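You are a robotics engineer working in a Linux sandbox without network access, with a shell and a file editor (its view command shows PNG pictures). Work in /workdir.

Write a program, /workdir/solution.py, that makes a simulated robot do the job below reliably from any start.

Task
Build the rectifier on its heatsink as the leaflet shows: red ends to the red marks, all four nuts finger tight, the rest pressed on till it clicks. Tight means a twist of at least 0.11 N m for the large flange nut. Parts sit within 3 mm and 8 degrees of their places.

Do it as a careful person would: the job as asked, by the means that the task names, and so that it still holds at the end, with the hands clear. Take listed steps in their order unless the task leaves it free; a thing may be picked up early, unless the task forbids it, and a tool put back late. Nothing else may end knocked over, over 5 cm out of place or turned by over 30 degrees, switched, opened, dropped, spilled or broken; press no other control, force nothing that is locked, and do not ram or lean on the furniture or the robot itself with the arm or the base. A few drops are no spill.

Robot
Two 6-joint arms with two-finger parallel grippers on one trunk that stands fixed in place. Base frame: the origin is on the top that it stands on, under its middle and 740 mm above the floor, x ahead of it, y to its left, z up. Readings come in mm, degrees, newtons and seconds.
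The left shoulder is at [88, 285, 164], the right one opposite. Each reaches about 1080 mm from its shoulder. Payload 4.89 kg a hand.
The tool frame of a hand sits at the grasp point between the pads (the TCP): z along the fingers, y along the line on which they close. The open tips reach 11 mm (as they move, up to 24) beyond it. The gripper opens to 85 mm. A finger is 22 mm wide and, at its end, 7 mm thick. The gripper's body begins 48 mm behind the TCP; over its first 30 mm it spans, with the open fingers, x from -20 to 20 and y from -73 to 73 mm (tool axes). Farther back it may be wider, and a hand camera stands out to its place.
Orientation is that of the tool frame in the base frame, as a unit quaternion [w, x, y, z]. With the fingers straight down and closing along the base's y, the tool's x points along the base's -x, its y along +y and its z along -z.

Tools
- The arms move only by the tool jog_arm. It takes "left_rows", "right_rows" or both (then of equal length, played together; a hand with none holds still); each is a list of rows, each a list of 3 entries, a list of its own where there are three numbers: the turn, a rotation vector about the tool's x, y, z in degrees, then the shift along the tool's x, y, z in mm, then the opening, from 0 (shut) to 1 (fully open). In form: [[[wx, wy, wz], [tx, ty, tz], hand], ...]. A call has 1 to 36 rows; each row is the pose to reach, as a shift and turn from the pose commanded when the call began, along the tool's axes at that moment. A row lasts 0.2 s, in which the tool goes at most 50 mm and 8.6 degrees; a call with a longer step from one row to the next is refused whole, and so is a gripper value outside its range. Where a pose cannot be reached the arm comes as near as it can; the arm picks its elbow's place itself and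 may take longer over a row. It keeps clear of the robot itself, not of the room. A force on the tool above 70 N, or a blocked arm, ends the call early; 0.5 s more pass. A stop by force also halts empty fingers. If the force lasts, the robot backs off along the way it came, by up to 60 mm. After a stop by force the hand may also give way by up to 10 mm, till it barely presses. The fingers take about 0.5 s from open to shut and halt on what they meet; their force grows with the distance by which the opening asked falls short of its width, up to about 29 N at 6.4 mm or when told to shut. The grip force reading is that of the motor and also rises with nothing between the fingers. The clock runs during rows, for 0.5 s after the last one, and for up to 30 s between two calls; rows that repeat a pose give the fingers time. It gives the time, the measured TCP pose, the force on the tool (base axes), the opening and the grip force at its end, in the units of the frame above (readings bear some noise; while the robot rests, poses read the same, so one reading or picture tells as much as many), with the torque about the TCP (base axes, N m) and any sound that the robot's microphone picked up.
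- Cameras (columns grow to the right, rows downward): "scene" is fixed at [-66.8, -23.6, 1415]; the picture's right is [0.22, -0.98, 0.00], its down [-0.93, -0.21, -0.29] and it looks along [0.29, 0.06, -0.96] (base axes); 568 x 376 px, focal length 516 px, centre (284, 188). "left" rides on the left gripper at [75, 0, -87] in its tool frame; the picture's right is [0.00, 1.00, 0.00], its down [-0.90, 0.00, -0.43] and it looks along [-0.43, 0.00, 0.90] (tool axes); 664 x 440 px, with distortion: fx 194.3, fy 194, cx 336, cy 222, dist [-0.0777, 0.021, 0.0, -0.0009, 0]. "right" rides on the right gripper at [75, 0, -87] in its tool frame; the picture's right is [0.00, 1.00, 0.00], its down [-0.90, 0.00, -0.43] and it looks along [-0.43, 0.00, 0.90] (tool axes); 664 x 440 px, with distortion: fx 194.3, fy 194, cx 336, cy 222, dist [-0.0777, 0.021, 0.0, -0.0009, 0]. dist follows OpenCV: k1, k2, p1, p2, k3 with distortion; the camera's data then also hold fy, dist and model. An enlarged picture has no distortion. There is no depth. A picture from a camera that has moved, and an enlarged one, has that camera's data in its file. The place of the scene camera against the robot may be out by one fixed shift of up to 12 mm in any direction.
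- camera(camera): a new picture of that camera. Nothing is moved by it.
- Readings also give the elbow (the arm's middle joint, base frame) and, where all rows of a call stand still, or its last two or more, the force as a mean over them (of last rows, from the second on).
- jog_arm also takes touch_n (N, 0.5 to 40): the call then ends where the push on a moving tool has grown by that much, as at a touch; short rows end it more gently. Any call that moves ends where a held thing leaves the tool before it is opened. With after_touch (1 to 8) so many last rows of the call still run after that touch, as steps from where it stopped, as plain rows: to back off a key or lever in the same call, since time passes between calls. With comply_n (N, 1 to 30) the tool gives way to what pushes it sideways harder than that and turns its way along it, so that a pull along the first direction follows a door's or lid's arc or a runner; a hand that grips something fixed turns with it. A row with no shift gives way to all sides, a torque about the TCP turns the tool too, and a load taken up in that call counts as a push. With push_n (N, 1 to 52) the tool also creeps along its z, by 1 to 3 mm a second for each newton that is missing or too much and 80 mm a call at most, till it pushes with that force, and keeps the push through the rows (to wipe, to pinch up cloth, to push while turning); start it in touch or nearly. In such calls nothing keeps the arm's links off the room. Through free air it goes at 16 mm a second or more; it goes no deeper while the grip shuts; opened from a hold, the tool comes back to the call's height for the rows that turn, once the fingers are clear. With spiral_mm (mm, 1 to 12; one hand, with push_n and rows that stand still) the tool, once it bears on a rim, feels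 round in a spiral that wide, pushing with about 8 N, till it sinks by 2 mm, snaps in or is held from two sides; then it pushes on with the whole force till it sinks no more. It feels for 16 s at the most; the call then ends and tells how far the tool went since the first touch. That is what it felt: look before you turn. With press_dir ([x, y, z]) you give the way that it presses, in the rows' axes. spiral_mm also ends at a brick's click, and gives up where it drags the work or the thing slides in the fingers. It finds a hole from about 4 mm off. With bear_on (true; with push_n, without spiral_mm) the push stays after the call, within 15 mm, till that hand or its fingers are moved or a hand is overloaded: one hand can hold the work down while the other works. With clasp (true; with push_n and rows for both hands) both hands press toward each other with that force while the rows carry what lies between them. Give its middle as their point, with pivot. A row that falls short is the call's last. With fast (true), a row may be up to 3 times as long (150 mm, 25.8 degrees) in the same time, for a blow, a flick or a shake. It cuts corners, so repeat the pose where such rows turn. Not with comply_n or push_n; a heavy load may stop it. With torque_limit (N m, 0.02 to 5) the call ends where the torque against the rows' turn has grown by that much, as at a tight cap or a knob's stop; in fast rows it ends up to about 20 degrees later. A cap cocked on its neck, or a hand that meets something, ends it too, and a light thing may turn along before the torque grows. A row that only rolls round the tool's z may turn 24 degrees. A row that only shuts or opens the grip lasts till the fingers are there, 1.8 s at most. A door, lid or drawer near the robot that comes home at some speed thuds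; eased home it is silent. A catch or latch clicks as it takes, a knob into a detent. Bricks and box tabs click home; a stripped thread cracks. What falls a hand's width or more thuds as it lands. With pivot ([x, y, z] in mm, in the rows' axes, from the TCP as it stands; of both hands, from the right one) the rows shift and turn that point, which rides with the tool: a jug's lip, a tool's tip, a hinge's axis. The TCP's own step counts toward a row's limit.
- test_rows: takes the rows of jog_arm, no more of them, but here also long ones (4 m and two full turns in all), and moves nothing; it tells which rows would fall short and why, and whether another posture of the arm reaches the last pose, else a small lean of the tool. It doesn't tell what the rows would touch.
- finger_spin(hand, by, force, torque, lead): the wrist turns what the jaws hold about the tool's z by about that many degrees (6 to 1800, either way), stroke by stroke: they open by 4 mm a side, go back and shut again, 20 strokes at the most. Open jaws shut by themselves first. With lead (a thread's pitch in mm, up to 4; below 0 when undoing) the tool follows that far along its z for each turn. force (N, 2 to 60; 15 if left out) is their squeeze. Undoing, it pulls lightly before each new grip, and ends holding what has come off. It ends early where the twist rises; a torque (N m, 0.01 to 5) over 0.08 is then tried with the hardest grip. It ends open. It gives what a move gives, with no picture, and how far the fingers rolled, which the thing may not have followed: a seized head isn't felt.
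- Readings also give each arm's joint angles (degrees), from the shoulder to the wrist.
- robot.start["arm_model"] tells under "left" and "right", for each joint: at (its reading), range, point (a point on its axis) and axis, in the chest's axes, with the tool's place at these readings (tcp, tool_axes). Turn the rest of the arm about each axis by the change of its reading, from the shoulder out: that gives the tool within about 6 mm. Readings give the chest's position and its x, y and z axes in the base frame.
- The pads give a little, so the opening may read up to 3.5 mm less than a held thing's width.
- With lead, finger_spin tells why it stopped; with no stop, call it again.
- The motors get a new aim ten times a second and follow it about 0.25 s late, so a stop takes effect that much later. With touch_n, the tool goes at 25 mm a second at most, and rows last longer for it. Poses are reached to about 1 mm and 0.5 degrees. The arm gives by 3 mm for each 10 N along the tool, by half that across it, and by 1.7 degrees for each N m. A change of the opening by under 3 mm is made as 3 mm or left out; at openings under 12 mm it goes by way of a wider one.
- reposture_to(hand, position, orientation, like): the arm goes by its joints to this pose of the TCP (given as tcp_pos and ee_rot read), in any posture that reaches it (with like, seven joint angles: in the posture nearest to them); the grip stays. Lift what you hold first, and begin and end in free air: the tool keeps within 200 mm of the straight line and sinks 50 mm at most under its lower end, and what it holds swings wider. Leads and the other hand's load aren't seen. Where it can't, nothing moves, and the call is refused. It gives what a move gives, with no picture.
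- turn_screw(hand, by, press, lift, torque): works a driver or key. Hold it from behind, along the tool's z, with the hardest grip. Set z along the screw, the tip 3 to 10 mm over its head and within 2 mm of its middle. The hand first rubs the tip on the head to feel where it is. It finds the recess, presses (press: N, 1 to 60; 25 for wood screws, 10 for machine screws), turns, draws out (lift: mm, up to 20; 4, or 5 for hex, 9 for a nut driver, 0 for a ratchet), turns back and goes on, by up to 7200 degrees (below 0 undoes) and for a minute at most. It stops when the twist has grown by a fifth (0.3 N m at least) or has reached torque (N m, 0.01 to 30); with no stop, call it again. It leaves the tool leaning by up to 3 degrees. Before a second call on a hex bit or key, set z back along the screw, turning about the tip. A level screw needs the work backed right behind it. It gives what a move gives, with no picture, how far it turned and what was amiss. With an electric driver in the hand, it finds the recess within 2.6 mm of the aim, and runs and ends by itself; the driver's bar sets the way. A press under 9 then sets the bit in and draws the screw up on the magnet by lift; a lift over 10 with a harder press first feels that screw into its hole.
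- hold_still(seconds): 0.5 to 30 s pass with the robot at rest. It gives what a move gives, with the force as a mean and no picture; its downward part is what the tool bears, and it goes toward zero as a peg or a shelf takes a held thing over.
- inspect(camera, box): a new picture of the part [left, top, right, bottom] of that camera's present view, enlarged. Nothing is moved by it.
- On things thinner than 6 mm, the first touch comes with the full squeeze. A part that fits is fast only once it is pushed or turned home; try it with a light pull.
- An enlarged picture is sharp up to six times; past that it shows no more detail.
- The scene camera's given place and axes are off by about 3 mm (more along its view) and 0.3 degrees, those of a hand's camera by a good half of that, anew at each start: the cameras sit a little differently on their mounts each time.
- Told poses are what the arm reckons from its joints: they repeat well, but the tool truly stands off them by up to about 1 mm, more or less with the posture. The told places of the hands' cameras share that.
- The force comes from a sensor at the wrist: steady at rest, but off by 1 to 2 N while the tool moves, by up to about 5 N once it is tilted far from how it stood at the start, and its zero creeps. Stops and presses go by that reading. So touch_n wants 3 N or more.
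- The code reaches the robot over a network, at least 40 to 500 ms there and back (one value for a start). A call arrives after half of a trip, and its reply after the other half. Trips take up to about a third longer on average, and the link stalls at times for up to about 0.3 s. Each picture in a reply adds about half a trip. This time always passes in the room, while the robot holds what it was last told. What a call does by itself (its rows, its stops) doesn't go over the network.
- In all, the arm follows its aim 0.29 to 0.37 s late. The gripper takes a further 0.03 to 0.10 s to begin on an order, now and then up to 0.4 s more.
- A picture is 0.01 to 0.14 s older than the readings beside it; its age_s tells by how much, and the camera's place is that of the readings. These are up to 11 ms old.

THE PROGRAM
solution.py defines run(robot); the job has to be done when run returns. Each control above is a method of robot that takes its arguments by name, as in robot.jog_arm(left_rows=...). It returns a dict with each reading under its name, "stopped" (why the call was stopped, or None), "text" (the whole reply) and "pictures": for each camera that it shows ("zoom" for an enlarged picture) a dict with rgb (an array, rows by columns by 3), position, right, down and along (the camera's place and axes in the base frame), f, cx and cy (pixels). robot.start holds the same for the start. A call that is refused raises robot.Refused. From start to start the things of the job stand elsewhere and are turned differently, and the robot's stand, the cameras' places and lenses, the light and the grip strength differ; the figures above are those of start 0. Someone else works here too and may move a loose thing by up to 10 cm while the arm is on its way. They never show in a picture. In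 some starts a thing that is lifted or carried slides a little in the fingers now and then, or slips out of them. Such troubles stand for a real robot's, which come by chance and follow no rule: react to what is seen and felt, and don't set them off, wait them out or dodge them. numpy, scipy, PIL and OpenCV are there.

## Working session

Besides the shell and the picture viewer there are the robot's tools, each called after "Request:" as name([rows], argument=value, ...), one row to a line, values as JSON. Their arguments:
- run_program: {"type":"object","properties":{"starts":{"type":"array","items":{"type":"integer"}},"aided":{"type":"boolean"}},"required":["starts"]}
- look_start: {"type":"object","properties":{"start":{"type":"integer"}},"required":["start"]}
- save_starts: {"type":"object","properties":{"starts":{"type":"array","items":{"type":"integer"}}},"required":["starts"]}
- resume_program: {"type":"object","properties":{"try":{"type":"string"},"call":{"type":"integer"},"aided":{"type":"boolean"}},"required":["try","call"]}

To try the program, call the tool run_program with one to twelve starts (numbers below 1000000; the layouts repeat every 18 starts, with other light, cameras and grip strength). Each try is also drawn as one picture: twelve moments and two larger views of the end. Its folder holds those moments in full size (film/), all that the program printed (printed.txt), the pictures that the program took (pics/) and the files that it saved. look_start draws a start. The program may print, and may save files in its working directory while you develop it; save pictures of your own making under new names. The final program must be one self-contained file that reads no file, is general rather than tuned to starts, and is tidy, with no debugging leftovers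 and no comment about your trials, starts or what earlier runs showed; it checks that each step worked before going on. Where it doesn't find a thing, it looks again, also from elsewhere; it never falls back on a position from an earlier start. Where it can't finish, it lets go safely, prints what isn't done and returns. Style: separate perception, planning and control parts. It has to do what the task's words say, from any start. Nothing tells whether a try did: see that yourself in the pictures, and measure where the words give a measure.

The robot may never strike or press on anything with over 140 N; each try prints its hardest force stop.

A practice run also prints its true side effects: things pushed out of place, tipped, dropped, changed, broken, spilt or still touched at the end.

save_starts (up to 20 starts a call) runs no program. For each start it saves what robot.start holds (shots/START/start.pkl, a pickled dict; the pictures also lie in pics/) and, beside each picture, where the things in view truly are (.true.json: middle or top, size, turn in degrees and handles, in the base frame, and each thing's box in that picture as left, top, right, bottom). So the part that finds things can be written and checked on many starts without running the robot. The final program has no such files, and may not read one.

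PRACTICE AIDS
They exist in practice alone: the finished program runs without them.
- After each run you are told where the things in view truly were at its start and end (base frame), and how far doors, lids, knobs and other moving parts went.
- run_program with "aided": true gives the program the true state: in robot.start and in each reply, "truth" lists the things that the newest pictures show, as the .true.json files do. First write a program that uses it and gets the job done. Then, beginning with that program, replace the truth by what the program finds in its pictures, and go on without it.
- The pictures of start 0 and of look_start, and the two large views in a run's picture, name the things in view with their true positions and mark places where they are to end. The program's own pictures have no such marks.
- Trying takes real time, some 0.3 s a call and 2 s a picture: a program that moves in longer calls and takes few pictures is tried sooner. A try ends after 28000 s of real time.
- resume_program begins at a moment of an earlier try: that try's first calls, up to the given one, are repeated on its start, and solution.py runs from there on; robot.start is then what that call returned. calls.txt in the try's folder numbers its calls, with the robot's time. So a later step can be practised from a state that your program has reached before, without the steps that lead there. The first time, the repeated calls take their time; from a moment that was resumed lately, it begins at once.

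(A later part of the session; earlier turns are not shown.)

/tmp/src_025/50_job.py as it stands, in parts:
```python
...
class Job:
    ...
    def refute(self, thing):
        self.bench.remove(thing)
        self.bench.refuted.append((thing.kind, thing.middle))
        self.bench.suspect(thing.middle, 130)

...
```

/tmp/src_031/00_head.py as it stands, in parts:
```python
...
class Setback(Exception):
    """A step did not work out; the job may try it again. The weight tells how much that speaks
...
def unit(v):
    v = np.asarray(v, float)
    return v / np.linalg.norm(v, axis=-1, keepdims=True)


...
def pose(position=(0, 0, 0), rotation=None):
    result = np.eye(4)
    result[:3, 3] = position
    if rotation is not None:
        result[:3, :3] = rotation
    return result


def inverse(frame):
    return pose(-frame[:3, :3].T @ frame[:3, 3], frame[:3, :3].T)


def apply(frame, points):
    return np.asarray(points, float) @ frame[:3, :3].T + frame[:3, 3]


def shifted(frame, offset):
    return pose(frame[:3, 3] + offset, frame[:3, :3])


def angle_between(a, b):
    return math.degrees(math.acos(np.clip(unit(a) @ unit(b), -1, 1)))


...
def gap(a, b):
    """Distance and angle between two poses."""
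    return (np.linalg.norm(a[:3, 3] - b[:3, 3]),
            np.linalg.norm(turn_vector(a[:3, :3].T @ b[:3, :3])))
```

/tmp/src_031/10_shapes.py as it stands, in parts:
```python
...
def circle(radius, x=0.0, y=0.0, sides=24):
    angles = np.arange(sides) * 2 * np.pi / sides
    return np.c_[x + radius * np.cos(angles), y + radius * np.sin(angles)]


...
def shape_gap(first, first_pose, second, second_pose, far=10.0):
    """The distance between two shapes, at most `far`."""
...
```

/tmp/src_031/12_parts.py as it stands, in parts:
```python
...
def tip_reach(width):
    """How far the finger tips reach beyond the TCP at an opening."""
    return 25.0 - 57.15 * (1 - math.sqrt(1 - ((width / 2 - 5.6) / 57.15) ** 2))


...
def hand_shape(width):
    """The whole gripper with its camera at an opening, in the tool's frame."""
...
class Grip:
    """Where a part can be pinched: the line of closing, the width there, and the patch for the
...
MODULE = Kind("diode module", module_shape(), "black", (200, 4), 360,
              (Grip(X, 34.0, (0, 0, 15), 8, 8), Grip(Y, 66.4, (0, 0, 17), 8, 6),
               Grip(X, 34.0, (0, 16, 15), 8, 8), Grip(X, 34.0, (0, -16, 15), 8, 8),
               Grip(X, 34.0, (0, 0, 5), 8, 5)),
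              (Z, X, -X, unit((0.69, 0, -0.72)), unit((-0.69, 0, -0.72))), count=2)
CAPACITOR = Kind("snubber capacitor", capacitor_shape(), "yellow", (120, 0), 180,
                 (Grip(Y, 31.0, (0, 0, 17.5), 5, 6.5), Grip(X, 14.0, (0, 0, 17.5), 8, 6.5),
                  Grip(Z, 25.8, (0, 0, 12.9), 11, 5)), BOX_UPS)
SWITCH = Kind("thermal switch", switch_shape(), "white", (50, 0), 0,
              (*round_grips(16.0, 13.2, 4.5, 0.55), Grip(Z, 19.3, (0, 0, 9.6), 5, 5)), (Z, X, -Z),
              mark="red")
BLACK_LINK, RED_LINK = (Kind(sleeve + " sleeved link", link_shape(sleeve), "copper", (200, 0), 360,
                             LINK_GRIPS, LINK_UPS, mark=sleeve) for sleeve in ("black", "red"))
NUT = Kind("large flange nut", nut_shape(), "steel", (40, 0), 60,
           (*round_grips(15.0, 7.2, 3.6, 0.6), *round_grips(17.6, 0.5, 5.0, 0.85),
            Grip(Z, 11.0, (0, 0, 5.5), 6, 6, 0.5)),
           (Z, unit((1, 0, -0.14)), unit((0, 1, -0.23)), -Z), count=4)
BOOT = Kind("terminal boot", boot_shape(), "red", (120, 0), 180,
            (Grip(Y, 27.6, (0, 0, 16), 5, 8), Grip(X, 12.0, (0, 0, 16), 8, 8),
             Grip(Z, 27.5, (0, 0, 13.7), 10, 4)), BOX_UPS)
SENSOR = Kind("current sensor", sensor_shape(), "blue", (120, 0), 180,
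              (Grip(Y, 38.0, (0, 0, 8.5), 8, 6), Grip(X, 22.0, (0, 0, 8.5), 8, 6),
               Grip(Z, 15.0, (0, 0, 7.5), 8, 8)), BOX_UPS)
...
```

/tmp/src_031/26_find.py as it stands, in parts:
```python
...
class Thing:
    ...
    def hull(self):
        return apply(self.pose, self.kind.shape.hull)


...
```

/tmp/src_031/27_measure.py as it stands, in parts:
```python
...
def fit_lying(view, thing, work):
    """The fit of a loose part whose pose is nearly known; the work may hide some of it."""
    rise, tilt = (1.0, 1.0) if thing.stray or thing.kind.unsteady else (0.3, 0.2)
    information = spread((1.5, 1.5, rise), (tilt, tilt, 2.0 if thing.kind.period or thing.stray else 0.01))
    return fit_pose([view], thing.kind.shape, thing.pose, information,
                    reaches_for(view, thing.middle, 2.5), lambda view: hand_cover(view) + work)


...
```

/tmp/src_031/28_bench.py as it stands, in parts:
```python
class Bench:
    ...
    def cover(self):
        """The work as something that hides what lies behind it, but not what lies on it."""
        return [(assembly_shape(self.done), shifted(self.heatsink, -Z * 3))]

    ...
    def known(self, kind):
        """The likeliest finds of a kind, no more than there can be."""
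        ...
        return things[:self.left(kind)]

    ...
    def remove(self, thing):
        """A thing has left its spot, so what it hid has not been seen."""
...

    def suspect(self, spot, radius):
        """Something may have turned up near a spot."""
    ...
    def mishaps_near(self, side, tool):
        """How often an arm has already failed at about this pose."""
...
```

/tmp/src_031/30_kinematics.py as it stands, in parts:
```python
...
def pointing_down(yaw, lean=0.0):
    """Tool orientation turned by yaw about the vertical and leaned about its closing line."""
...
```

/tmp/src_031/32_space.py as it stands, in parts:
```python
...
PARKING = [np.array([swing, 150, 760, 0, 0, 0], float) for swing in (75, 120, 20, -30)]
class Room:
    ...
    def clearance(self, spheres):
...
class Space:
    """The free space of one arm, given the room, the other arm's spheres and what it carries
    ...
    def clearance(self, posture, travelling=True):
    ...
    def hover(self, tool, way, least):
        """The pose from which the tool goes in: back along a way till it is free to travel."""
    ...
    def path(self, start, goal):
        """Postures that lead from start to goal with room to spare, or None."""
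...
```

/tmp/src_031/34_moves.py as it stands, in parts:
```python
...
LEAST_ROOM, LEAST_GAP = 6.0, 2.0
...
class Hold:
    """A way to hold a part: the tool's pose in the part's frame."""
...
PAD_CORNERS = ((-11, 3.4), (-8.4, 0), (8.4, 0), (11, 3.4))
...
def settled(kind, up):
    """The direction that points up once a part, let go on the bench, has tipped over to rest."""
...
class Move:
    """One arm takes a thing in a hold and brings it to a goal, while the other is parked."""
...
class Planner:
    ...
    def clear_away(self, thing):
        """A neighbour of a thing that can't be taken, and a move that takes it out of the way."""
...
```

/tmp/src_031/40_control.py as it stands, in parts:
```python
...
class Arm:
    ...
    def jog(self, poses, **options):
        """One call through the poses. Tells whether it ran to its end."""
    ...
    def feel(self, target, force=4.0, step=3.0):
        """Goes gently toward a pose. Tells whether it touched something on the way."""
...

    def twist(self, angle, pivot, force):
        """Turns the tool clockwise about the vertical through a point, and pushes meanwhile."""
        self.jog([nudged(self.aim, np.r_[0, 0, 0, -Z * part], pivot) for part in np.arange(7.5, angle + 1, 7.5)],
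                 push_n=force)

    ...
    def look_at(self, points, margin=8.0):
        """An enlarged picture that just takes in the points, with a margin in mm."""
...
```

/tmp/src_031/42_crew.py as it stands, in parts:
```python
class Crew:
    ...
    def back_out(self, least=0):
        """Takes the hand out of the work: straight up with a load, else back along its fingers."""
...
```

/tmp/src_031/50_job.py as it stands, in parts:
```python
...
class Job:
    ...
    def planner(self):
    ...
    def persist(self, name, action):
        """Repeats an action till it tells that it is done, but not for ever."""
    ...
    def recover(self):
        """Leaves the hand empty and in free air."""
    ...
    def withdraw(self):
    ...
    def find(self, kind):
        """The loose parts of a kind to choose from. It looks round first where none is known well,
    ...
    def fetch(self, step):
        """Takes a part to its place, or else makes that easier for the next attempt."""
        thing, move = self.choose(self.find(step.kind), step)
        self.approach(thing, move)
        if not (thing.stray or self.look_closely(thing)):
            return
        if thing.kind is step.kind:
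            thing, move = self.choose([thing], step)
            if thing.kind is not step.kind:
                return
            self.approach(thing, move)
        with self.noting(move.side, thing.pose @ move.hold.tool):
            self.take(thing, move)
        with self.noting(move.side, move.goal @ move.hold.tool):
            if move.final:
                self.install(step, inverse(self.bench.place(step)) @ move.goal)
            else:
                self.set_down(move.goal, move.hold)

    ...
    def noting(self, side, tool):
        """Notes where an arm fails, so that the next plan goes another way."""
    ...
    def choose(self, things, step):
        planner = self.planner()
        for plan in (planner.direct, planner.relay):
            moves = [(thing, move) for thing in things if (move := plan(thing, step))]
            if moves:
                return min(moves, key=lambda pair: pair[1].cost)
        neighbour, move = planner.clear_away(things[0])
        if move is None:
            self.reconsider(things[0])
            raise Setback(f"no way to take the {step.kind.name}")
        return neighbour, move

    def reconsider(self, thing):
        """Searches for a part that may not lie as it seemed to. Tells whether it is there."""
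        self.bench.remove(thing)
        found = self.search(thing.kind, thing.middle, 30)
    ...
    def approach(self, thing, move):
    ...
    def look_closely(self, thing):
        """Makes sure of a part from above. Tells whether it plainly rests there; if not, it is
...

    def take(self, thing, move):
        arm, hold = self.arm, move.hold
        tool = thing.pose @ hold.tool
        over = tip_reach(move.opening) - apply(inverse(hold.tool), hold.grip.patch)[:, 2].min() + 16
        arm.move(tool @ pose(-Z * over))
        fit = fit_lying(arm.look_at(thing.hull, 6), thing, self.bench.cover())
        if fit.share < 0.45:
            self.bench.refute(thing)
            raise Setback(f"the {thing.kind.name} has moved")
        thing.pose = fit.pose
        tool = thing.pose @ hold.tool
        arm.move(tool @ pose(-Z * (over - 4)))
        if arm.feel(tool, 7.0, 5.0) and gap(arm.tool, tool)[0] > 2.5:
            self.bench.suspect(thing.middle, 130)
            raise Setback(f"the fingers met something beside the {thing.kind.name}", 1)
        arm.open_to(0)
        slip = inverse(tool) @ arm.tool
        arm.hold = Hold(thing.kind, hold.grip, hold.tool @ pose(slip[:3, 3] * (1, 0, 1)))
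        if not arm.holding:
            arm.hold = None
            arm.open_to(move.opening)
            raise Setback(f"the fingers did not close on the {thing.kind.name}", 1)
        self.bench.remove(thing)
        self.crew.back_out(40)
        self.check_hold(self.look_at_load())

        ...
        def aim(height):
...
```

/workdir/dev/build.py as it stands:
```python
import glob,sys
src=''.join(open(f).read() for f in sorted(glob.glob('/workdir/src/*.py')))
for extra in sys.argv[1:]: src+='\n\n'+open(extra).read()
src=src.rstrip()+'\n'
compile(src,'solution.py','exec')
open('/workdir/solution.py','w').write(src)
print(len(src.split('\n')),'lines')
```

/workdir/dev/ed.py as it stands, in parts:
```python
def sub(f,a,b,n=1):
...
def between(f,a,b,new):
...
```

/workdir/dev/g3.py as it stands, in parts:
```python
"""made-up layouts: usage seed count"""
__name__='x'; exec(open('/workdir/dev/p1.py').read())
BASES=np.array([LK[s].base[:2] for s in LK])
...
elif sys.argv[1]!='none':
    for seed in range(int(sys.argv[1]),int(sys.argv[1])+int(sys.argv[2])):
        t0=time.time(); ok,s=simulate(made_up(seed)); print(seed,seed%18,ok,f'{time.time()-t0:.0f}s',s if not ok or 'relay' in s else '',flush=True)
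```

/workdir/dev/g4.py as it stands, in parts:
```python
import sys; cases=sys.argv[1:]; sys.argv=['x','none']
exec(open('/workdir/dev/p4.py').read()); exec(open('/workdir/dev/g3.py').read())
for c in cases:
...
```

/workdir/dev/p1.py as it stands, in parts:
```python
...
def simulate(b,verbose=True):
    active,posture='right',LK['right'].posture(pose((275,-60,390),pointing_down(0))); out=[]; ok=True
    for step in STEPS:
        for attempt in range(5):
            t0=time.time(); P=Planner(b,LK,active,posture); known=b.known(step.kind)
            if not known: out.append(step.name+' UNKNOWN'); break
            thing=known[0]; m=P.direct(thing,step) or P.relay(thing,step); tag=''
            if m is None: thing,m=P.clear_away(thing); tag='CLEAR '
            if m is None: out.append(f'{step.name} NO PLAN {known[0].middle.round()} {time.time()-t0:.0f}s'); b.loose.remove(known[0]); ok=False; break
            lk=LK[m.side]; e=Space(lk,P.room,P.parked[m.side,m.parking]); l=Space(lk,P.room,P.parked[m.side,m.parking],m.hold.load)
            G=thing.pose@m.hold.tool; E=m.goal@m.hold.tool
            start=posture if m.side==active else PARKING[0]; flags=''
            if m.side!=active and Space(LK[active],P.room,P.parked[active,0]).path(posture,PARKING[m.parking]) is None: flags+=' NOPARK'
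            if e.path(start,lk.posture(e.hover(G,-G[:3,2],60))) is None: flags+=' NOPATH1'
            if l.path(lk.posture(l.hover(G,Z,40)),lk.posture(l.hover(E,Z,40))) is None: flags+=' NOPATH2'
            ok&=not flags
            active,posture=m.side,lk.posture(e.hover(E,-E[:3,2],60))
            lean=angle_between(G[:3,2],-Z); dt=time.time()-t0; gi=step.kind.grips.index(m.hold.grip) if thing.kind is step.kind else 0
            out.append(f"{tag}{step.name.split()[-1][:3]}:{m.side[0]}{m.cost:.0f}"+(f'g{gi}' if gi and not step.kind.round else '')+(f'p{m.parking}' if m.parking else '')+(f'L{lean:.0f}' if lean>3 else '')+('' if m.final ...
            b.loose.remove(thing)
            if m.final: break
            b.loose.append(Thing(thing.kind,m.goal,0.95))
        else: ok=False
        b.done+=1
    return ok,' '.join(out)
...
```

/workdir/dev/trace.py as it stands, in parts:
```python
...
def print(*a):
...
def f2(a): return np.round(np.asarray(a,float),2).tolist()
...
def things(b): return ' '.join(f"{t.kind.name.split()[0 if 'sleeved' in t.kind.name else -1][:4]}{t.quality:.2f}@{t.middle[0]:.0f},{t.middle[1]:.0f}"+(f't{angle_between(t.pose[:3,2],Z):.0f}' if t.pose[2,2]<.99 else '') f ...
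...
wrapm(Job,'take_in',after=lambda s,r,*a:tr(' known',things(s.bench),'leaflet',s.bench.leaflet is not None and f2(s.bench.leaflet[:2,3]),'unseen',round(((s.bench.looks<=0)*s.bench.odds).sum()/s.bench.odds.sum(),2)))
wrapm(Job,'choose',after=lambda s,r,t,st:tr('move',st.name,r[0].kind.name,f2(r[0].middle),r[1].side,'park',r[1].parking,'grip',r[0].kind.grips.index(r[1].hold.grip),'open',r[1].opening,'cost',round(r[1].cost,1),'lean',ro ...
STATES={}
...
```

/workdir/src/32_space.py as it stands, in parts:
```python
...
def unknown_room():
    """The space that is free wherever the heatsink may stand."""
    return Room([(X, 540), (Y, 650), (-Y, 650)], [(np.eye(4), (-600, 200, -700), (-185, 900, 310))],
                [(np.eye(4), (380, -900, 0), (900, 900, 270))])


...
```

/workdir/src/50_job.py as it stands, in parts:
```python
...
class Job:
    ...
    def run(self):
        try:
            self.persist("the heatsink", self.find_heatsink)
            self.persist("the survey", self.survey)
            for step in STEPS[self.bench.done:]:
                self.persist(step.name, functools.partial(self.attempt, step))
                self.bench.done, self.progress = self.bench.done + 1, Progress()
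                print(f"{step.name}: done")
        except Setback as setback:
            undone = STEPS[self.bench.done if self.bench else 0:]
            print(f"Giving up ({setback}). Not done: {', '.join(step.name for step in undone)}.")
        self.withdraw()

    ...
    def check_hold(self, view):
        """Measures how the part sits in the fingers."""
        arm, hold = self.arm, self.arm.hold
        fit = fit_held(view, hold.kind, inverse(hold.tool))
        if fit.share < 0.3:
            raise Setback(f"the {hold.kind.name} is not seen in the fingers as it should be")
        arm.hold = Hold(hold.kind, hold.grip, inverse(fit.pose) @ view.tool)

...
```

```bash
cd /workdir && cat src/30_kinematics.py; cat dev/h_fault.py; cat dev/res.py; cat dev/ed.py
```

```text
# ======================================================================================
# Planning: the arms' postures, clearances and paths
# ======================================================================================

FINGERS_DOWN = np.diag([-1.0, 1.0, -1.0])
UPPER_ARM, FOREARM, SIDE_STEP, WRIST_STEP, TOOL_LENGTH = 425.0, 392.0, 134.0, 100.0, 242.0


def pointing_down(yaw, lean=0.0):
    """Tool orientation turned by yaw about the vertical and leaned about its closing line."""
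    return turn(Z * yaw) @ FINGERS_DOWN @ turn(Y * lean)


def beads(start, end, radius, count):
    return np.c_[np.linspace(start, end, count), np.full(count, radius)]


def sphere_gap(a, b, margins=0.0):
    """The least gap between two sets of spheres, less a margin for each of the first."""
    return (cdist(a[:, :3], b[:, :3]) - (a[:, 3] + margins)[:, None] - b[:, 3]).min()


MAST = np.vstack([beads((0, 0, 0), (0, 0, 70), 52, 3), beads((-85, 0, 100), (48, 0, 100), 32, 7),
                  beads((0, 0, 100), (-240, 0, 1100), 24, 36)])
HAND_BEADS = np.array([(80, 0, -100, 30), (0, 0, -142, 42), (-8, 0, -105, 48), (0, 0, -65, 30),
                       (0, 45, -75, 28), (0, -45, -75, 28), (0, 38, -38, 25), (0, -38, -38, 25)], float)
FINGER_BEADS = np.array([(0, 20, 3, 22), (0, -20, 3, 22)], float)


class Linkage:
    """One arm. A posture is (swing, reach, height, pitch, bend, roll): the first joint, the place
    of the first wrist joint in the arm's plane, and the three angles of the wrist."""

    def __init__(self, model, chest):
        self.base = np.array(model["point"][0], float) + chest
        self.mirror = np.array([1.0, math.copysign(1, model["axis"][0][2]), 1.0])
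        self.limits = np.array([model["range"][k] for k in (0, 1, 3, 4, 5, 6)], float)

    def posture(self, tool):
        """The posture that puts the tool at a pose, or None."""
        along, across = tool[:3, 2] * self.mirror, tool[:3, 0] * self.mirror
        wrist = (tool[:3, 3] - self.base) * self.mirror - TOOL_LENGTH * along
        radius = math.hypot(wrist[0], wrist[1])
        if radius < SIDE_STEP + 10:
            return None
        swing = heading(wrist) - math.degrees(math.asin(SIDE_STEP / radius))
        ahead, side = self._plane(swing)
        bend = -math.asin(np.clip(along @ side, -1, 1))
        hang = along + side * math.sin(bend)
        pitch = math.atan2(-hang @ ahead, -hang[2])
        link = math.cos(pitch) * ahead - math.sin(pitch) * Z
        first = wrist - WRIST_STEP * link
        roll = math.atan2(-np.cross(link, across) @ along, -link @ across)
        return np.array([wrap(swing), first @ ahead, first[2], *np.degrees([pitch, bend, roll])])

    @staticmethod
    def _plane(swing):
        c, s = math.cos(math.radians(swing)), math.sin(math.radians(swing))
        return np.array([c, s, 0]), np.array([-s, c, 0])

    def joints(self, posture):
        """The six joint angles of a posture, or None beyond the arm's span."""
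        swing, reach, height, pitch, bend, roll = posture
        cosine = (reach ** 2 + height ** 2 - UPPER_ARM ** 2 - FOREARM ** 2) / (2 * UPPER_ARM * FOREARM)
        if abs(cosine) > 1:
            return None
        elbow = math.acos(cosine)
        lift = math.atan2(reach, height) - math.atan2(FOREARM * math.sin(elbow), UPPER_ARM + FOREARM * cosine)
        lift, elbow = math.degrees(lift), math.degrees(elbow)
        return np.array([swing, lift, elbow, lift + elbow - pitch, 90 + bend, roll])

    def allows(self, posture):
        joints = None if posture is None else self.joints(posture)
        margin = np.array([2, 2, 1, 2, 2, 2])
        return (joints is not None and joints[2] > 14 and abs(posture[4]) < 66
                and np.all(joints > self.limits[:, 0] + margin)
                and np.all(joints < self.limits[:, 1] - margin))

    def _wrist(self, posture):
        ahead, side = self._plane(posture[0])
        pitch, bend, roll = np.radians(posture[3:])
        link = math.cos(pitch) * ahead - math.sin(pitch) * Z
        along = -(math.sin(pitch) * ahead + math.cos(pitch) * Z) * math.cos(bend) - side * math.sin(bend)
        across = -link * math.cos(roll) - np.cross(along, link) * math.sin(roll)
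        return ahead, side, link, along, across, posture[1] * ahead + posture[2] * Z

    def tool(self, posture):
        _, side, link, along, across, first = self._wrist(posture)
        point = first + SIDE_STEP * side + WRIST_STEP * link + TOOL_LENGTH * along
        along, across = along * self.mirror, across * self.mirror
        return pose(self.base + point * self.mirror, np.array([across, np.cross(along, across), along]).T)

    def spheres(self, posture):
        """The arm as spheres: (base and upper arm, elbow and forearm, wrist, hand)."""
        ahead, side, link, along, _, first = self._wrist(posture)
        lift = math.radians(self.joints(posture)[1])
        elbow = UPPER_ARM * (math.sin(lift) * ahead + math.cos(lift) * Z)
        second, third = first + SIDE_STEP * side, first + SIDE_STEP * side + WRIST_STEP * link
        groups = [np.vstack([beads(-self.base[2] * Z, -67 * Z, 74, 3), beads(-24 * Z, 20 * Z, 58, 2),
                             beads(40 * side, 158 * side, 61, 4),
                             beads(138 * side, elbow + 138 * side, 53, 11)]),
                  np.vstack([beads(elbow + 20 * side, elbow + 150 * side, 58, 4),
                             beads(elbow + 7 * side, elbow + 1.1 * (first - elbow) + 7 * side, 42, 13)]),
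                  np.vstack([beads(first - 6 * side, second, 42, 5), beads(second - 20 * link, third, 42, 5),
                             beads(third - 20 * along, third + 70 * along, 42, 4)])]
        for group in groups:
            group[:, :3] = self.base + group[:, :3] * self.mirror
        return (*groups, np.c_[apply(self.tool(posture), HAND_BEADS[:, :3]), HAND_BEADS[:, 3]])


def HOOK(job):
    install=job.install; seen=set(); rng=np.random.default_rng(int(abs(job.arm.tool[1,3])*1000+job.arm.lens.rgb.sum()%1000))
    def faulty(step,variant):
        if step.name in seen or step.name in SKIP: return install(step,variant)
        seen.add(step.name); arm,b=job.arm,job.bench; over=rng.random()<WORK
        for k in range(60):
            spot=rng.uniform(-1,1,2)*(95,60) if over else rng.uniform((-220,-150),(220,60))
            if not over and abs(spot[0])<130+step.kind.shape.radius/2 and abs(spot[1])<95+step.kind.shape.radius/2: continue
            lean=0 if over else rng.uniform(25,50); ax=turn(Z*rng.uniform(0,360))@X
            R=turn(ax*lean)@arm.load[:3,:3]
            goal=pose(apply(b.heatsink,np.r_[spot,-30])-R@step.kind.shape.middle,R)
            try: job.crew.go_over(goal@arm.hold.tool); break
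            except Setback: pass
        tr('DROP',step.name,'over work' if over else 'bench',f2(arm.load[:3,3])); arm.open_to(FULL_OPENING); arm.set_opening(0); arm.move(shifted(arm.aim,Z*20),5)
    job.install=faulty
    def tighten(travel):
        job.progress.fast=True; job.arm.open_to(23); job.crew.back_out(60)
    job.tighten=tighten
    job.run()
WORK=0.3; SKIP=()
"""build solution.py for resuming: run start call [hookfile]"""
import sys,pickle,subprocess,glob
run,start,call=int(sys.argv[1]),sys.argv[2],int(sys.argv[3])
st=pickle.load(open(glob.glob(f'/workdir/runs/{run:03d}_start{start}*/states.pkl')[0],'rb'))[call]; st['call']=call
open('/workdir/dev/_resume.py','w').write(f'RESUME={pickle.dumps(st)!r}\n')
subprocess.run(['python3','/workdir/dev/build.py','/workdir/dev/trace.py','/workdir/dev/_resume.py']+sys.argv[4:])
def sub(f,a,b,n=1):
    p='/workdir/src/'+f if not f.startswith('dev/') else '/workdir/'+f
    s=open(p).read(); assert s.count(a)==n,(f,a,s.count(a)); open(p,'w').write(s.replace(a,b))
def between(f,a,b,new):
    p='/workdir/src/'+f if not f.startswith('dev/') else '/workdir/'+f
    s=open(p).read(); assert s.count(a)==1,(f,a,s.count(a)); i=s.index(a); j=s.index(b,i+1) if b else len(s)
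    open(p,'w').write(s[:i]+new+s[j:])
```

```bash
cd /workdir && cat > src/35_drag.py <<'EOF'
DRAG_WAY = 72.0
OWN_SLACK = np.array([0, 0, 14, 14, 0])


def touches(thing):
    """Holds that only set the shut finger tips on a face of a thing that looks up."""
    shape, back, points = thing.kind.shape, inverse(thing.pose), []
    for solid in shape.solids:
        for plane, face in zip(solid.planes, solid.faces):
            corners = solid.points[face]
            middle, sides = corners.mean(0), (corners + np.roll(corners, 1, 0)) / 2
            if thing.pose[2, :3] @ plane[:3] > 0.85 and np.linalg.norm(sides - middle, axis=1).min() > 3:
                points += [middle, *(middle + 0.7 * (sides[::len(face) // 6 + 1] - middle))]
    for point, lean, yaw in itertools.product(points, (0, 25, 50), range(0, 360, 30)):
        rotation = pointing_down(yaw, lean)
        tips = np.array([(x, 0, tip_reach(0) - behind) for x, behind in PAD_CORNERS]) @ rotation.T
        lowest = tips[tips[:, 2] < tips[:, 2].min() + 0.1].mean(0)
        tool = pose(apply(thing.pose, point) - lowest, rotation)
        if shape_gap(hand_shape(0), shifted(tool, Z * 2), shape, thing.pose, 1.0) > 0.5:
            yield Hold(thing.kind, Grip(X, 0, point, 0, 0), back @ tool, lean / 12)


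def ways_out(planner, thing, obstacles):
    """The three shifts along which a thing can slide that give it most room, each with a cost."""
    shape, bench = thing.kind.shape, planner.bench
    feet = [(0, 0), *(linkage.base[:2] for linkage in planner.linkages.values())]

    def room(shift, far):
        return min(shape_gap(shape, shifted(thing.pose, shift), *other, far) for other in obstacles)

    ways, needed = [], room(np.zeros(3), 4.0) - 0.5
    for way in np.c_[circle(DRAG_WAY, sides=16), np.zeros(16)]:
        odds = bench.odds[np.linalg.norm(bench.cells - thing.middle - way, axis=1).argmin()]
        if odds == 1 and all(room(way * share, 4.0) > needed for share in np.arange(1, 9) / 8):
            to_feet = cdist((thing.hull + way)[:, :2], feet).min() - 130
            ways.append((-(room(way, 50.0) + min(to_feet, 50) * 2) / 10, way))
    return sorted(ways, key=lambda pair: pair[0])[:3]


def touch_cost(planner, side, parking, tool, obstacles):
    """The cost of having the shut hand at a pose, or inf. It may come nearer than usual to the
    robot's own links: the arm itself stops short where that is too near."""
    linkage = planner.linkages[side]
    space, posture = Space(linkage, planner.room, planner.parked[side, parking]), linkage.posture(tool)
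    gaps = space.gaps(posture, False)
    if ((gaps + OWN_SLACK).min() < LEAST_ROOM or planner.bench.mishaps_near(side, tool)
            or space.clearance(linkage.posture(space.hover(tool, -tool[:3, 2], 60)), False) < LEAST_ROOM
            or min(shape_gap(hand_shape(0), tool, *other, 5.0) for other in obstacles) < LEAST_GAP):
        return math.inf
    return max(0.0, 20 - gaps.min()) / 2 + 2 * (side != planner.active) + abs(posture[5]) / 90


def plan_drag(planner, thing):
    """For a thing that can't be taken: a move that draws it to where there is more room, or None.
    It has to lie on the bare bench, or what it lies on would come along."""
    obstacles, up, options, best = planner.bench.obstacles(thing), thing.pose[2, :3], [], None
    if thing.hull[:, 2].min() > 2.5 or angle_between(settled(thing.kind, up), up) > 4:
        return None
    ways = ways_out(planner, thing, obstacles)
    for hold in touches(thing) if ways else ():
        lead = thing.pose[:3, :3] @ (hold.grip.middle - thing.kind.shape.centroid) * (1, 1, 0)
        for cost, way in ways:
            askew = np.linalg.norm(lead - max(0, lead @ unit(way)) * unit(way))
            options.append((cost + hold.cost + askew / 15, hold, way))
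    options.sort(key=lambda option: option[0])
    for parking in range(len(PARKING)):
        start = functools.lru_cache(maxsize=None)(
            lambda side, hold: touch_cost(planner, side, parking, thing.pose @ hold.tool, obstacles))
        for (cost, hold, way), side in itertools.product(options, planner.linkages):
            limit, tool = best.cost if best else math.inf, thing.pose @ hold.tool
            if cost < limit and (cost := cost + start(side, hold)) < limit:
                cost += max(touch_cost(planner, side, parking, shifted(tool, way * share), obstacles)
                            for share in (0.33, 0.66, 1)) / 2
                if cost < limit:
                    best = Move(side, parking, hold, 0, shifted(thing.pose, way), cost, False)
        if best:
            break
    return best


EOF
python3 - <<'EOF'
import sys; sys.path.insert(0,'dev')
from ed import *
sub('50_job.py','''            self.approach(thing, move)
        with self.noting(move.side, thing.pose @ move.hold.tool):
            self.take(thing, move)
''','''            self.approach(thing, move)
        with self.noting(move.side, thing.pose @ move.hold.tool):
            if not move.hold.grip.width:
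                return self.drag(thing, move)
            self.take(thing, move)
''')
sub('50_job.py','''        neighbour, move = planner.clear_away(things[0])
        if move is None:
            self.reconsider(things[0])
            raise Setback(f"no way to take the {step.kind.name}")
        return neighbour, move
''','''        neighbour, move = planner.clear_away(things[0])
        if move:
            return neighbour, move
        move = plan_drag(planner, things[0])
        if move:
            return things[0], move
        self.reconsider(things[0])
        raise Setback(f"no way to take the {step.kind.name}")
''')
between('50_job.py','''    def take(self, thing, move):''','''        if arm.feel(tool, 7.0, 5.0)''','''    def close_in(self, thing, move):
        """Measures the part with the finger tips just above it. Gives the pose to go on to."""
        arm, hold = self.arm, move.hold
        over = tip_reach(move.opening) - apply(inverse(hold.tool), hold.grip.patch)[:, 2].min() + 16
        arm.move(thing.pose @ hold.tool @ pose(-Z * over))
        fit = fit_lying(arm.look_at(thing.hull, 6), thing, self.bench.cover())
        if fit.share < 0.45:
            self.bench.refute(thing)
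            raise Setback(f"the {thing.kind.name} has moved")
        thing.pose = fit.pose
        arm.move(thing.pose @ hold.tool @ pose(-Z * (over - 4)))
        return thing.pose @ hold.tool

    def drag(self, thing, move):
        """Draws a part over the bench under the finger tips. Where it ends has to be seen anew."""
        arm, way = self.arm, (move.goal - thing.pose)[:3, 3] * (1, 1, 0)
        tool = self.close_in(thing, move)
        self.bench.remove(thing)
        self.bench.suspect(thing.middle + way / 2, 110)
        self.bench.mishaps.append((move.side, tool))
        arm.feel(shifted(tool, Z * 4))
        if arm.feel(shifted(tool, -Z * 4), step=1.5):
            arm.feel(shifted(arm.aim, way - Z), 15.0, 5.0)
        arm.move(shifted(arm.aim, Z * 5))
        self.crew.back_out(60)

    def take(self, thing, move):
        arm, hold = self.arm, move.hold
        tool = self.close_in(thing, move)
''')
sub('dev/trace.py',"r[0].kind.grips.index(r[1].hold.grip)","r[0].kind.grips.index(r[1].hold.grip) if r[1].hold.grip.width else 'DRAG'")
sub('dev/p1.py',"""            if m is None: out.append(f'{step.name} NO PLAN""","""            if m is None: thing=known[0]; m=plan_drag(P,thing); tag='DRAG '
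            if m is None: out.append(f'{step.name} NO PLAN""")
sub('dev/p1.py',"if thing.kind is step.kind else 0","if thing.kind is step.kind and m.hold.grip.width else 0")
sub('dev/p1.py',"            if l.path(","            if m.hold.grip.width and l.path(")
sub('dev/g3.py',"for seed in range(int(sys.argv[1]),int(sys.argv[1])+int(sys.argv[2])):","for seed in (map(int,sys.argv[1].split(',')) if ',' in sys.argv[1] else range(int(sys.argv[1]),int(sys.argv[1])+int(sys.argv[2]))):")
EOF
head -5 dev/lib.py
(timeout 500 python3 dev/g3.py 1002,1034,1035,1042,1046,1050 > /tmp/a.txt 2>&1 &  timeout 500 python3 dev/g3.py 1053,2025,2043,2045,2068,1016 > /tmp/b.txt 2>&1; wait); cat /tmp/a.txt /tmp/b.txt
```

```text
import glob,pickle,json,sys,time
from PIL import Image
for _f in sorted(glob.glob('/workdir/src/*.py')):
    exec(compile(open(_f).read(),_f,'exec'))
np.set_printoptions(precision=2,suppress=True,linewidth=200)
1002 12 True 4s mod:r1 mod:l3 cap:l4g1 swi:l0 lin:l0 DRAG lin:l2L25>relay[215. 386.][215. 458.](2s) lin:l16L30>relay[215. 458.][295. 462.] lin:l1 1:l0 2:l0 3:l0 nut 4 UNKNOWN boo:l0 sen:l1
1034 8 False 6s mod:l4g1 mod:l1 cap:l0 swi:l0 lin:l1 lin:l1 1:l9L15>relay[101.  45.][338.   2.](2s) 1:l0 2:l4 3:l0 4:l0 boo:l1g1 current sensor NO PLAN [ 95. 318.   8.] 3s
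1035 9 True 7s mod:l16g1L30>relay[154. 518.][346.  14.] mod:l1 mod:l2g1 cap:r2 swi:r0 lin:l2 lin:l21g1L45>relay[439. 636.][346.  14.] lin:l1 1:r2 2:r5 3:l14 4:l0 boo:l0 DRAG sen:r6L25>relay[ 79. 308.][107. 242.](3s) sen:r1
1042 16 True 9s DRAG mod:r5L25>relay[128. 328.][179. 277.](6s) mod:r2 mod:r1 cap:r5g1 swi:r1 lin:r0 lin:l2 1:l0 2:l0 3:l0 4:l7L15>relay[ 144. -301.][355. -36.] 4:l0 boo:l0 sen:l1
1046 2 True 12s mod:r2 mod:r1 cap:r1 swi:r0 DRAG lin:r-12>relay[233. 374.][300. 401.](4s) lin:r1 lin:r1 1:r7L15>relay[322. 153.][315. 225.](6s) 1:r0 2:r0 3:l2 4:l1 boo:l1 sen:l9g1L15>relay[ 125. -296.][ 316. -195.] sen:l1g1
1050 6 True 4s mod:r2g1 mod:r2 cap:r1 swi:r0 lin:r2 lin:r1 1:r0 2:r1 3:r0 4:r0 boo:r0 DRAG sen:l10L25>relay[ 161. -380.][ 228. -352.](2s) sen:l2
1053 9 True 9s mod:l16g2L30>relay[127. 543.][346.  14.] mod:l0 mod:l9g1 cap:r2 swi:r0 lin:r13L15>relay[248. 462.][346.  14.] lin:r1 DRAG lin:l-0L25>relay[430. 641.][481. 692.](3s) lin:l15g1L15>relay[481. 692.][346.  14.] lin:l1 1:r2 2:r0 3:l12 4:l1 boo:l1 sen:r15g1L15>relay[147. 299.][346.  14.] sen:r1
2025 9 False 10s mod:l14g1L30>relay[136. 578.][346.  14.] mod:l1 mod:l2 cap:r2 swi:r0 lin:l10L15>relay[200. 518.][346.  14.] lin:l1 black link NO PLAN [439. 641.  21.] 3s 1:r9L15>relay[ 32. 278.][346.  14.] 1:r0 2:r0 3:r6L15>relay[ 13. 178.][346.  14.] 3:r0 4:r0 boo:r1 sen:r16g1L15>relay[140. 324.][346.  14.] sen:r1
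2043 9 True 8s mod:l16g2L30>relay[ 69. 581.][346.  14.] mod:l0 mod:l1 cap:r2 swi:r0 DRAG lin:r2L25>relay[183. 450.][211. 516.](3s) lin:l11L15>relay[210. 516.][346.  14.] lin:l0 lin:l17L30>relay[444. 620.][346.  14.] lin:l0 1:r9L15>relay[ 35. 272.][346.  14.] 1:r0 2:r0 3:l10 4:l0 boo:l0 sen:r2
2045 11 False 9s mod:r1 mod:r1 cap:r1 swi:r0 lin:r2 lin:r1 1:r4 2:r0 3:r0 nut 4 NO PLAN [ 152. -368.    6.] 8s boo:l2 sen:l1
2068 16 True 9s mod:r13g1L15>relay[188. 383.][395. -56.] mod:r1 mod:r2 cap:r1 swi:r0 lin:r1 lin:l3 1:l0 2:l0 3:l0 DRAG 4:l-2L25>relay[ 124. -319.][ 151. -253.](6s) 4:l1 boo:l16L30>relay[87. 44.][335. -36.] boo:l2g1 sen:l1
1016 8 False 4s mod:l4g1 mod:l0 cap:l1 swi:l0 lin:l8L15>relay[237. 653.][358. -38.] lin:l2 lin:l1 1:l0 2:r7 NOPATH1 3:r0 4:r0 boo:r0 sen:r13L15>relay[168. 359.][358.  22.] sen:r0
```

```bash
cd /workdir && cat > dev/h_drag.py <<'EOF'
def HOOK(job):
    job.persist("the heatsink", job.find_heatsink); job.persist("the survey", job.survey)
    for kind in (MODULE,CAPACITOR,SWITCH,RED_LINK,NUT,BOOT,SENSOR):
        try:
            job.recover()
            thing=job.find(kind)[0]; move=plan_drag(job.planner(),thing)
            if not move: print(kind.name,'no drag'); continue
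            job.approach(thing,move)
            if not job.look_closely(thing): print(kind.name,'not seen'); continue
            move=plan_drag(job.planner(),thing); job.approach(thing,move)
            before=thing.pose.copy(); mid=thing.middle
            job.drag(thing,move)
            after=min(job.find(kind),key=lambda t:np.linalg.norm(t.middle-apply(move.goal,kind.shape.middle)))
            print(kind.name,'lean',round(angle_between((before@move.hold.tool)[:3,2],-Z)),'from',f2(mid[:2]),'way',f2((move.goal-before)[:2,3]),'went',np.round(after.middle-mid).tolist(),'turn',round(gap(after.pose,before)[1]))
        except Setback as s: print(kind.name,s)
    job.withdraw()
EOF
python3 dev/build.py dev/trace.py dev/h_drag.py
```

```text
2971 lines
```

Request:
run_program(starts=[1,2])

```text
start 1: the program ran to its end; ended at 258 s after 176 calls; force stops 0; side effects: none; picture: runs/034_start1/film.png
truly, at the start (base frame, mm): red sleeved link middle [450.0, 380.0, 21.0], turned -165.0 degrees; black sleeved link middle [460.0, 41.0, 21.0], turned -52.0 degrees; diode module middle [164.0, -39.0, 18.0], turned 166.0 degrees; large flange nut middle [316.0, -302.0, 6.0], turned 135.0 degrees; large flange nut middle [383.0, -271.0, 6.0], turned 64.0 degrees; diode module middle [273.0, 334.0, 18.0], turned -24.0 degrees; large flange nut middle [308.0, 171.0, 6.0], turned 85.0 degrees; large flange nut middle [476.0, -224.0, 6.0], turned 20.0 degrees; terminal boot middle [357.0, -179.0, 14.0], turned -108.0 degrees; current sensor middle [159.0, -273.0, 9.0], turned -101.0 degrees; thermal switch middle [264.0, -257.0, 10.0], turned -146.0 degrees; snubber capacitor middle [217.0, -295.0, 13.0], turned -173.0 degrees; leaflet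 middle [629.0, 3.0, 133.0], turned -90.0 degrees; link rest middle [410.0, 260.0, 7.0], turned -90.0 degrees; finned heatsink middle [315.0, 25.0, 33.0], turned -90.0 degrees
truly, at the end (base frame, mm): red sleeved link middle [451.0, 380.0, 21.0], turned -165.0 degrees; black sleeved link middle [460.0, 41.0, 21.0], turned -52.0 degrees; diode module middle [153.0, -72.0, 18.0], turned 162.0 degrees; large flange nut middle [316.0, -302.0, 6.0], turned 135.0 degrees; large flange nut middle [383.0, -271.0, 6.0], turned 64.0 degrees; diode module middle [273.0, 334.0, 18.0], turned -24.0 degrees; large flange nut middle [307.0, 171.0, 6.0], turned 85.0 degrees; large flange nut middle [476.0, -224.0, 6.0], turned 20.0 degrees; terminal boot middle [328.0, -175.0, 14.0], turned -89.0 degrees; current sensor middle [157.0, -271.0, 9.0], turned -100.0 degrees; thermal switch middle [264.0, -257.0, 10.0], turned -146.0 degrees; snubber capacitor middle [216.0, -197.0, 13.0], turned -173.0 degrees
[62] diode module lean 0 from [163.7, -39.65] way [0.0, -72.0] went [-10.0, -33.0, 0.0] turn 4
[92] snubber capacitor lean 25 from [217.06, -295.03] way [27.55, -66.52] went [0.0, 0.0, -0.0] turn 0
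[118] thermal switch lean 0 from [263.67, -257.47] way [0.0, 72.0] went [1.0, 0.0, -0.0] turn 2
[163] red sleeved link lean 0 from [450.13, 380.76] way [66.52, 27.55] went [-0.0, -0.0, 0.0] turn 0
[194] large flange nut lean 0 from [307.14, 171.35] way [-66.52, 27.55] went [1.0, -0.0, 0.0] turn 3
[221] terminal boot lean 0 from [356.8, -178.6] way [-72.0, 0.0] went [-29.0, 4.0, 0.0] turn 19
[249] current sensor lean 0 from [159.08, -271.75] way [-27.55, 66.52] went [-2.0, 2.0, 0.0] turn 1

start 2: the program ran to its end; ended at 315 s after 205 calls; force stops 0; side effects: none; picture: runs/034_start2/film.png
truly, at the start (base frame, mm): red sleeved link middle [226.0, 363.0, 21.0], turned -14.0 degrees; black sleeved link middle [489.0, 233.0, 21.0], turned -98.0 degrees; diode module middle [125.0, 74.0, 18.0], turned 143.0 degrees; large flange nut middle [214.0, -190.0, 6.0], turned 172.0 degrees; large flange nut middle [316.0, 195.0, 6.0], turned 67.0 degrees; diode module middle [280.0, 285.0, 18.0], turned -90.0 degrees; large flange nut middle [142.0, -171.0, 6.0], turned -22.0 degrees; large flange nut middle [265.0, -117.0, 6.0], turned 43.0 degrees; terminal boot middle [421.0, -164.0, 14.0], turned 169.0 degrees; current sensor middle [153.0, -276.0, 9.0], turned 46.0 degrees; thermal switch middle [492.0, -69.0, 10.0], turned 3.0 degrees; snubber capacitor middle [466.0, -16.0, 13.0], turned -128.0 degrees; leaflet middle [629.0, 25.0, 133.0], turned -90.0 degrees; link rest middle [410.0, 260.0, 7.0], turned -90.0 degrees; vent grille middle [415.0, -600.0, 8.0], turned -87.0 degrees; finned heatsink middle [315.0, 25.0, 33.0], turned -90.0 degrees
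truly, at the end (base frame, mm): red sleeved link middle [275.0, 366.0, 21.0], turned -21.0 degrees; black sleeved link middle [489.0, 233.0, 21.0], turned -98.0 degrees; diode module middle [152.0, 125.0, 18.0], turned 157.0 degrees; large flange nut middle [214.0, -190.0, 6.0], turned 172.0 degrees; large flange nut middle [316.0, 195.0, 6.0], turned 67.0 degrees; diode module middle [280.0, 285.0, 18.0], turned -90.0 degrees; large flange nut middle [265.0, -117.0, 6.0], turned 43.0 degrees; terminal boot middle [402.0, -161.0, 6.0], turned -11.0 degrees; current sensor middle [153.0, -276.0, 8.0], turned 46.0 degrees; thermal switch middle [492.0, -69.0, 10.0], turned 3.0 degrees; snubber capacitor middle [477.0, 4.0, 7.0], turned -114.0 degrees
[71] diode module lean 0 from [125.04, 73.96] way [27.55, 66.52] went [27.0, 51.0, 0.0] turn 14
[133] snubber capacitor lean 0 from [466.07, -15.67] way [0.0, 72.0] went [11.0, 19.0, -6.0] turn 170
[166] thermal switch lean 0 from [491.38, -69.17] way [-66.52, -27.55] went [-0.0, -0.0, -0.0] turn 2
[193] red sleeved link lean 0 from [225.57, 362.81] way [72.0, 0.0] went [49.0, 3.0, 0.0] turn 8
[226] large flange nut lean 0 from [141.83, -170.89] way [27.55, 66.52] went [-0.0, -1.0, 0.0] turn 2
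[275] terminal boot lean 0 from [420.48, -164.41] way [-72.0, 0.0] went [-18.0, 4.0, -8.0] turn 179
[308] current sensor lean 25 from [152.63, -276.75] way [72.0, 0.0] went [-0.0, 0.0, -0.0] turn 0
```

```bash
cd /workdir && grep -E "touch_n|PRINT" runs/034_start1/trace.txt | cut -c1-220 | head -40
```

```text
[  50.4]   #41 jog_arm r 3 {'touch_n': 4.0} [164.3, -39.2, 53.7] F [-0.4, 0.3, 0.3] w 0.0 
[  52.4]   #42 jog_arm r 6 {'touch_n': 4.0} [164.2, -38.9, 50.0] F [-0.3, 0.2, 0.9] w 0.0 stopped in row 6 (right hand): the force on the tool changed by as much as was asked; the 
[  56.4]   #43 jog_arm r 15 {'touch_n': 15.0} [163.9, -110.7, 48.3] F [-0.1, 0.7, 0.2] w 0.0 
[  62.3] PRINT diode module lean 0 from [163.7, -39.65] way [0.0, -72.0] went [-10.0, -33.0, 0.0] turn 4
[  82.5]   #62 jog_arm r 3 {'touch_n': 4.0} [219.9, -295.0, 55.8] F [-1.8, 1.1, 0.9] w 0.0 
[  84.5]   #63 jog_arm r 6 {'touch_n': 4.0} [219.8, -294.8, 52.3] F [-2.4, 0.8, 0.7] w 0.0 stopped in row 6 (right hand): the force on the tool changed by as much as was asked; the 
[  86.3]   #64 jog_arm r 15 {'touch_n': 15.0} [225.4, -305.2, 55.7] F [-2.1, 0.7, 1.3] w 0.0 stopped in row 5 (right hand): the force on the tool changed by as much as was asked; the 
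[  91.8] PRINT snubber capacitor lean 25 from [217.06, -295.03] way [27.55, -66.52] went [0.0, 0.0, -0.0] turn 0
[ 106.1]   #81 jog_arm r 3 {'touch_n': 4.0} [263.5, -257.2, 47.6] F [-0.1, 0.4, -0.7] w 0.0 
[ 108.2]   #82 jog_arm r 6 {'touch_n': 4.0} [263.9, -257.3, 42.8] F [-0.3, 0.0, 0.1] w 0.0 stopped in row 6 (right hand): the force on the tool changed by as much as was asked; the 
[ 112.2]   #83 jog_arm r 15 {'touch_n': 15.0} [263.5, -186.0, 42.3] F [-0.3, 0.4, -0.3] w 0.0 
[ 118.2] PRINT thermal switch lean 0 from [263.67, -257.47] way [0.0, 72.0] went [1.0, 0.0, -0.0] turn 2
[ 150.3]   #108 jog_arm l 3 {'touch_n': 4.0} [460.8, 390.9, 31.4] F [0.6, 0.6, 0.3] w 0.0 
[ 152.3]   #109 jog_arm l 6 {'touch_n': 4.0} [460.9, 390.9, 26.4] F [0.8, 0.6, 0.4] w 0.0 stopped in row 6 (left hand): the force on the tool changed by as much as was asked; the c
[ 156.3]   #110 jog_arm l 15 {'touch_n': 15.0} [527.3, 418.8, 25.0] F [-0.5, 0.2, 0.5] w 0.0 
[ 163.2] PRINT red sleeved link lean 0 from [450.13, 380.76] way [66.52, 27.55] went [-0.0, -0.0, 0.0] turn 0
[ 182.8]   #129 jog_arm l 3 {'touch_n': 4.0} [307.0, 171.4, 39.9] F [-0.2, 0.1, 0.5] w 0.0 
[ 184.8]   #130 jog_arm l 6 {'touch_n': 4.0} [307.1, 171.3, 34.6] F [0.2, 0.3, 0.8] w 0.0 stopped in row 6 (left hand): the force on the tool changed by as much as was asked; the c
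[ 188.8]   #131 jog_arm l 15 {'touch_n': 15.0} [240.4, 198.7, 33.5] F [0.6, 0.3, 0.7] w 0.0 
[ 194.4] PRINT large flange nut lean 0 from [307.14, 171.35] way [-66.52, 27.55] went [1.0, -0.0, 0.0] turn 3
[ 208.7]   #145 jog_arm l 3 {'touch_n': 4.0} [356.5, -178.7, 56.3] F [0.4, 0.4, 0.8] w 0.0 
[ 211.1]   #146 jog_arm l 6 {'touch_n': 4.0} [356.9, -178.7, 50.7] F [1.2, 0.1, 1.0] w 0.0 stopped in row 6 (left hand): the force on the tool changed by as much as was asked; the c
[ 215.1]   #147 jog_arm l 15 {'touch_n': 15.0} [284.8, -178.1, 49.5] F [0.0, 0.7, 0.4] w 0.0 
[ 221.0] PRINT terminal boot lean 0 from [356.8, -178.6] way [-72.0, 0.0] went [-29.0, 4.0, 0.0] turn 19
[ 236.3]   #163 jog_arm l 3 {'touch_n': 4.0} [158.7, -272.2, 42.7] F [0.0, 0.1, 0.5] w 0.0 
[ 238.5]   #164 jog_arm l 6 {'touch_n': 4.0} [158.6, -271.9, 38.4] F [0.4, 0.3, 1.7] w 0.0 stopped in row 6 (left hand): the force on the tool changed by as much as was asked; the c
[ 242.5]   #165 jog_arm l 15 {'touch_n': 15.0} [131.0, -205.2, 37.5] F [0.5, 0.3, 0.0] w 0.0 
[ 249.1] PRINT current sensor lean 0 from [159.08, -271.75] way [-27.55, 66.52] went [-2.0, 2.0, 0.0] turn 1
```

```bash
cd /workdir && python3 - <<'EOF'
import sys; sys.path.insert(0,'dev')
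from ed import *
sub('50_job.py','''        arm.feel(shifted(tool, Z * 4))
        if arm.feel(shifted(tool, -Z * 4), step=1.5):
            arm.feel(shifted(arm.aim, way - Z), 15.0, 5.0)
''','''        if arm.feel(shifted(tool, -Z * 4), step=2.0):
            arm.wipe(way, 6.0)
''')
sub('40_control.py','''    def twist(self''','''    def wipe(self, way, force):
        """Shifts the tool along a way, and pushes straight down meanwhile."""
        self.jog([shifted(self.aim, way * share) for share in np.r_[np.zeros(5), np.linspace(0, 1, 16)]],
                 push_n=force, press_dir=(-self.aim[2, :3]).tolist())

    def twist(self''')
EOF
python3 dev/build.py dev/trace.py dev/h_drag.py
```

```text
2975 lines
```

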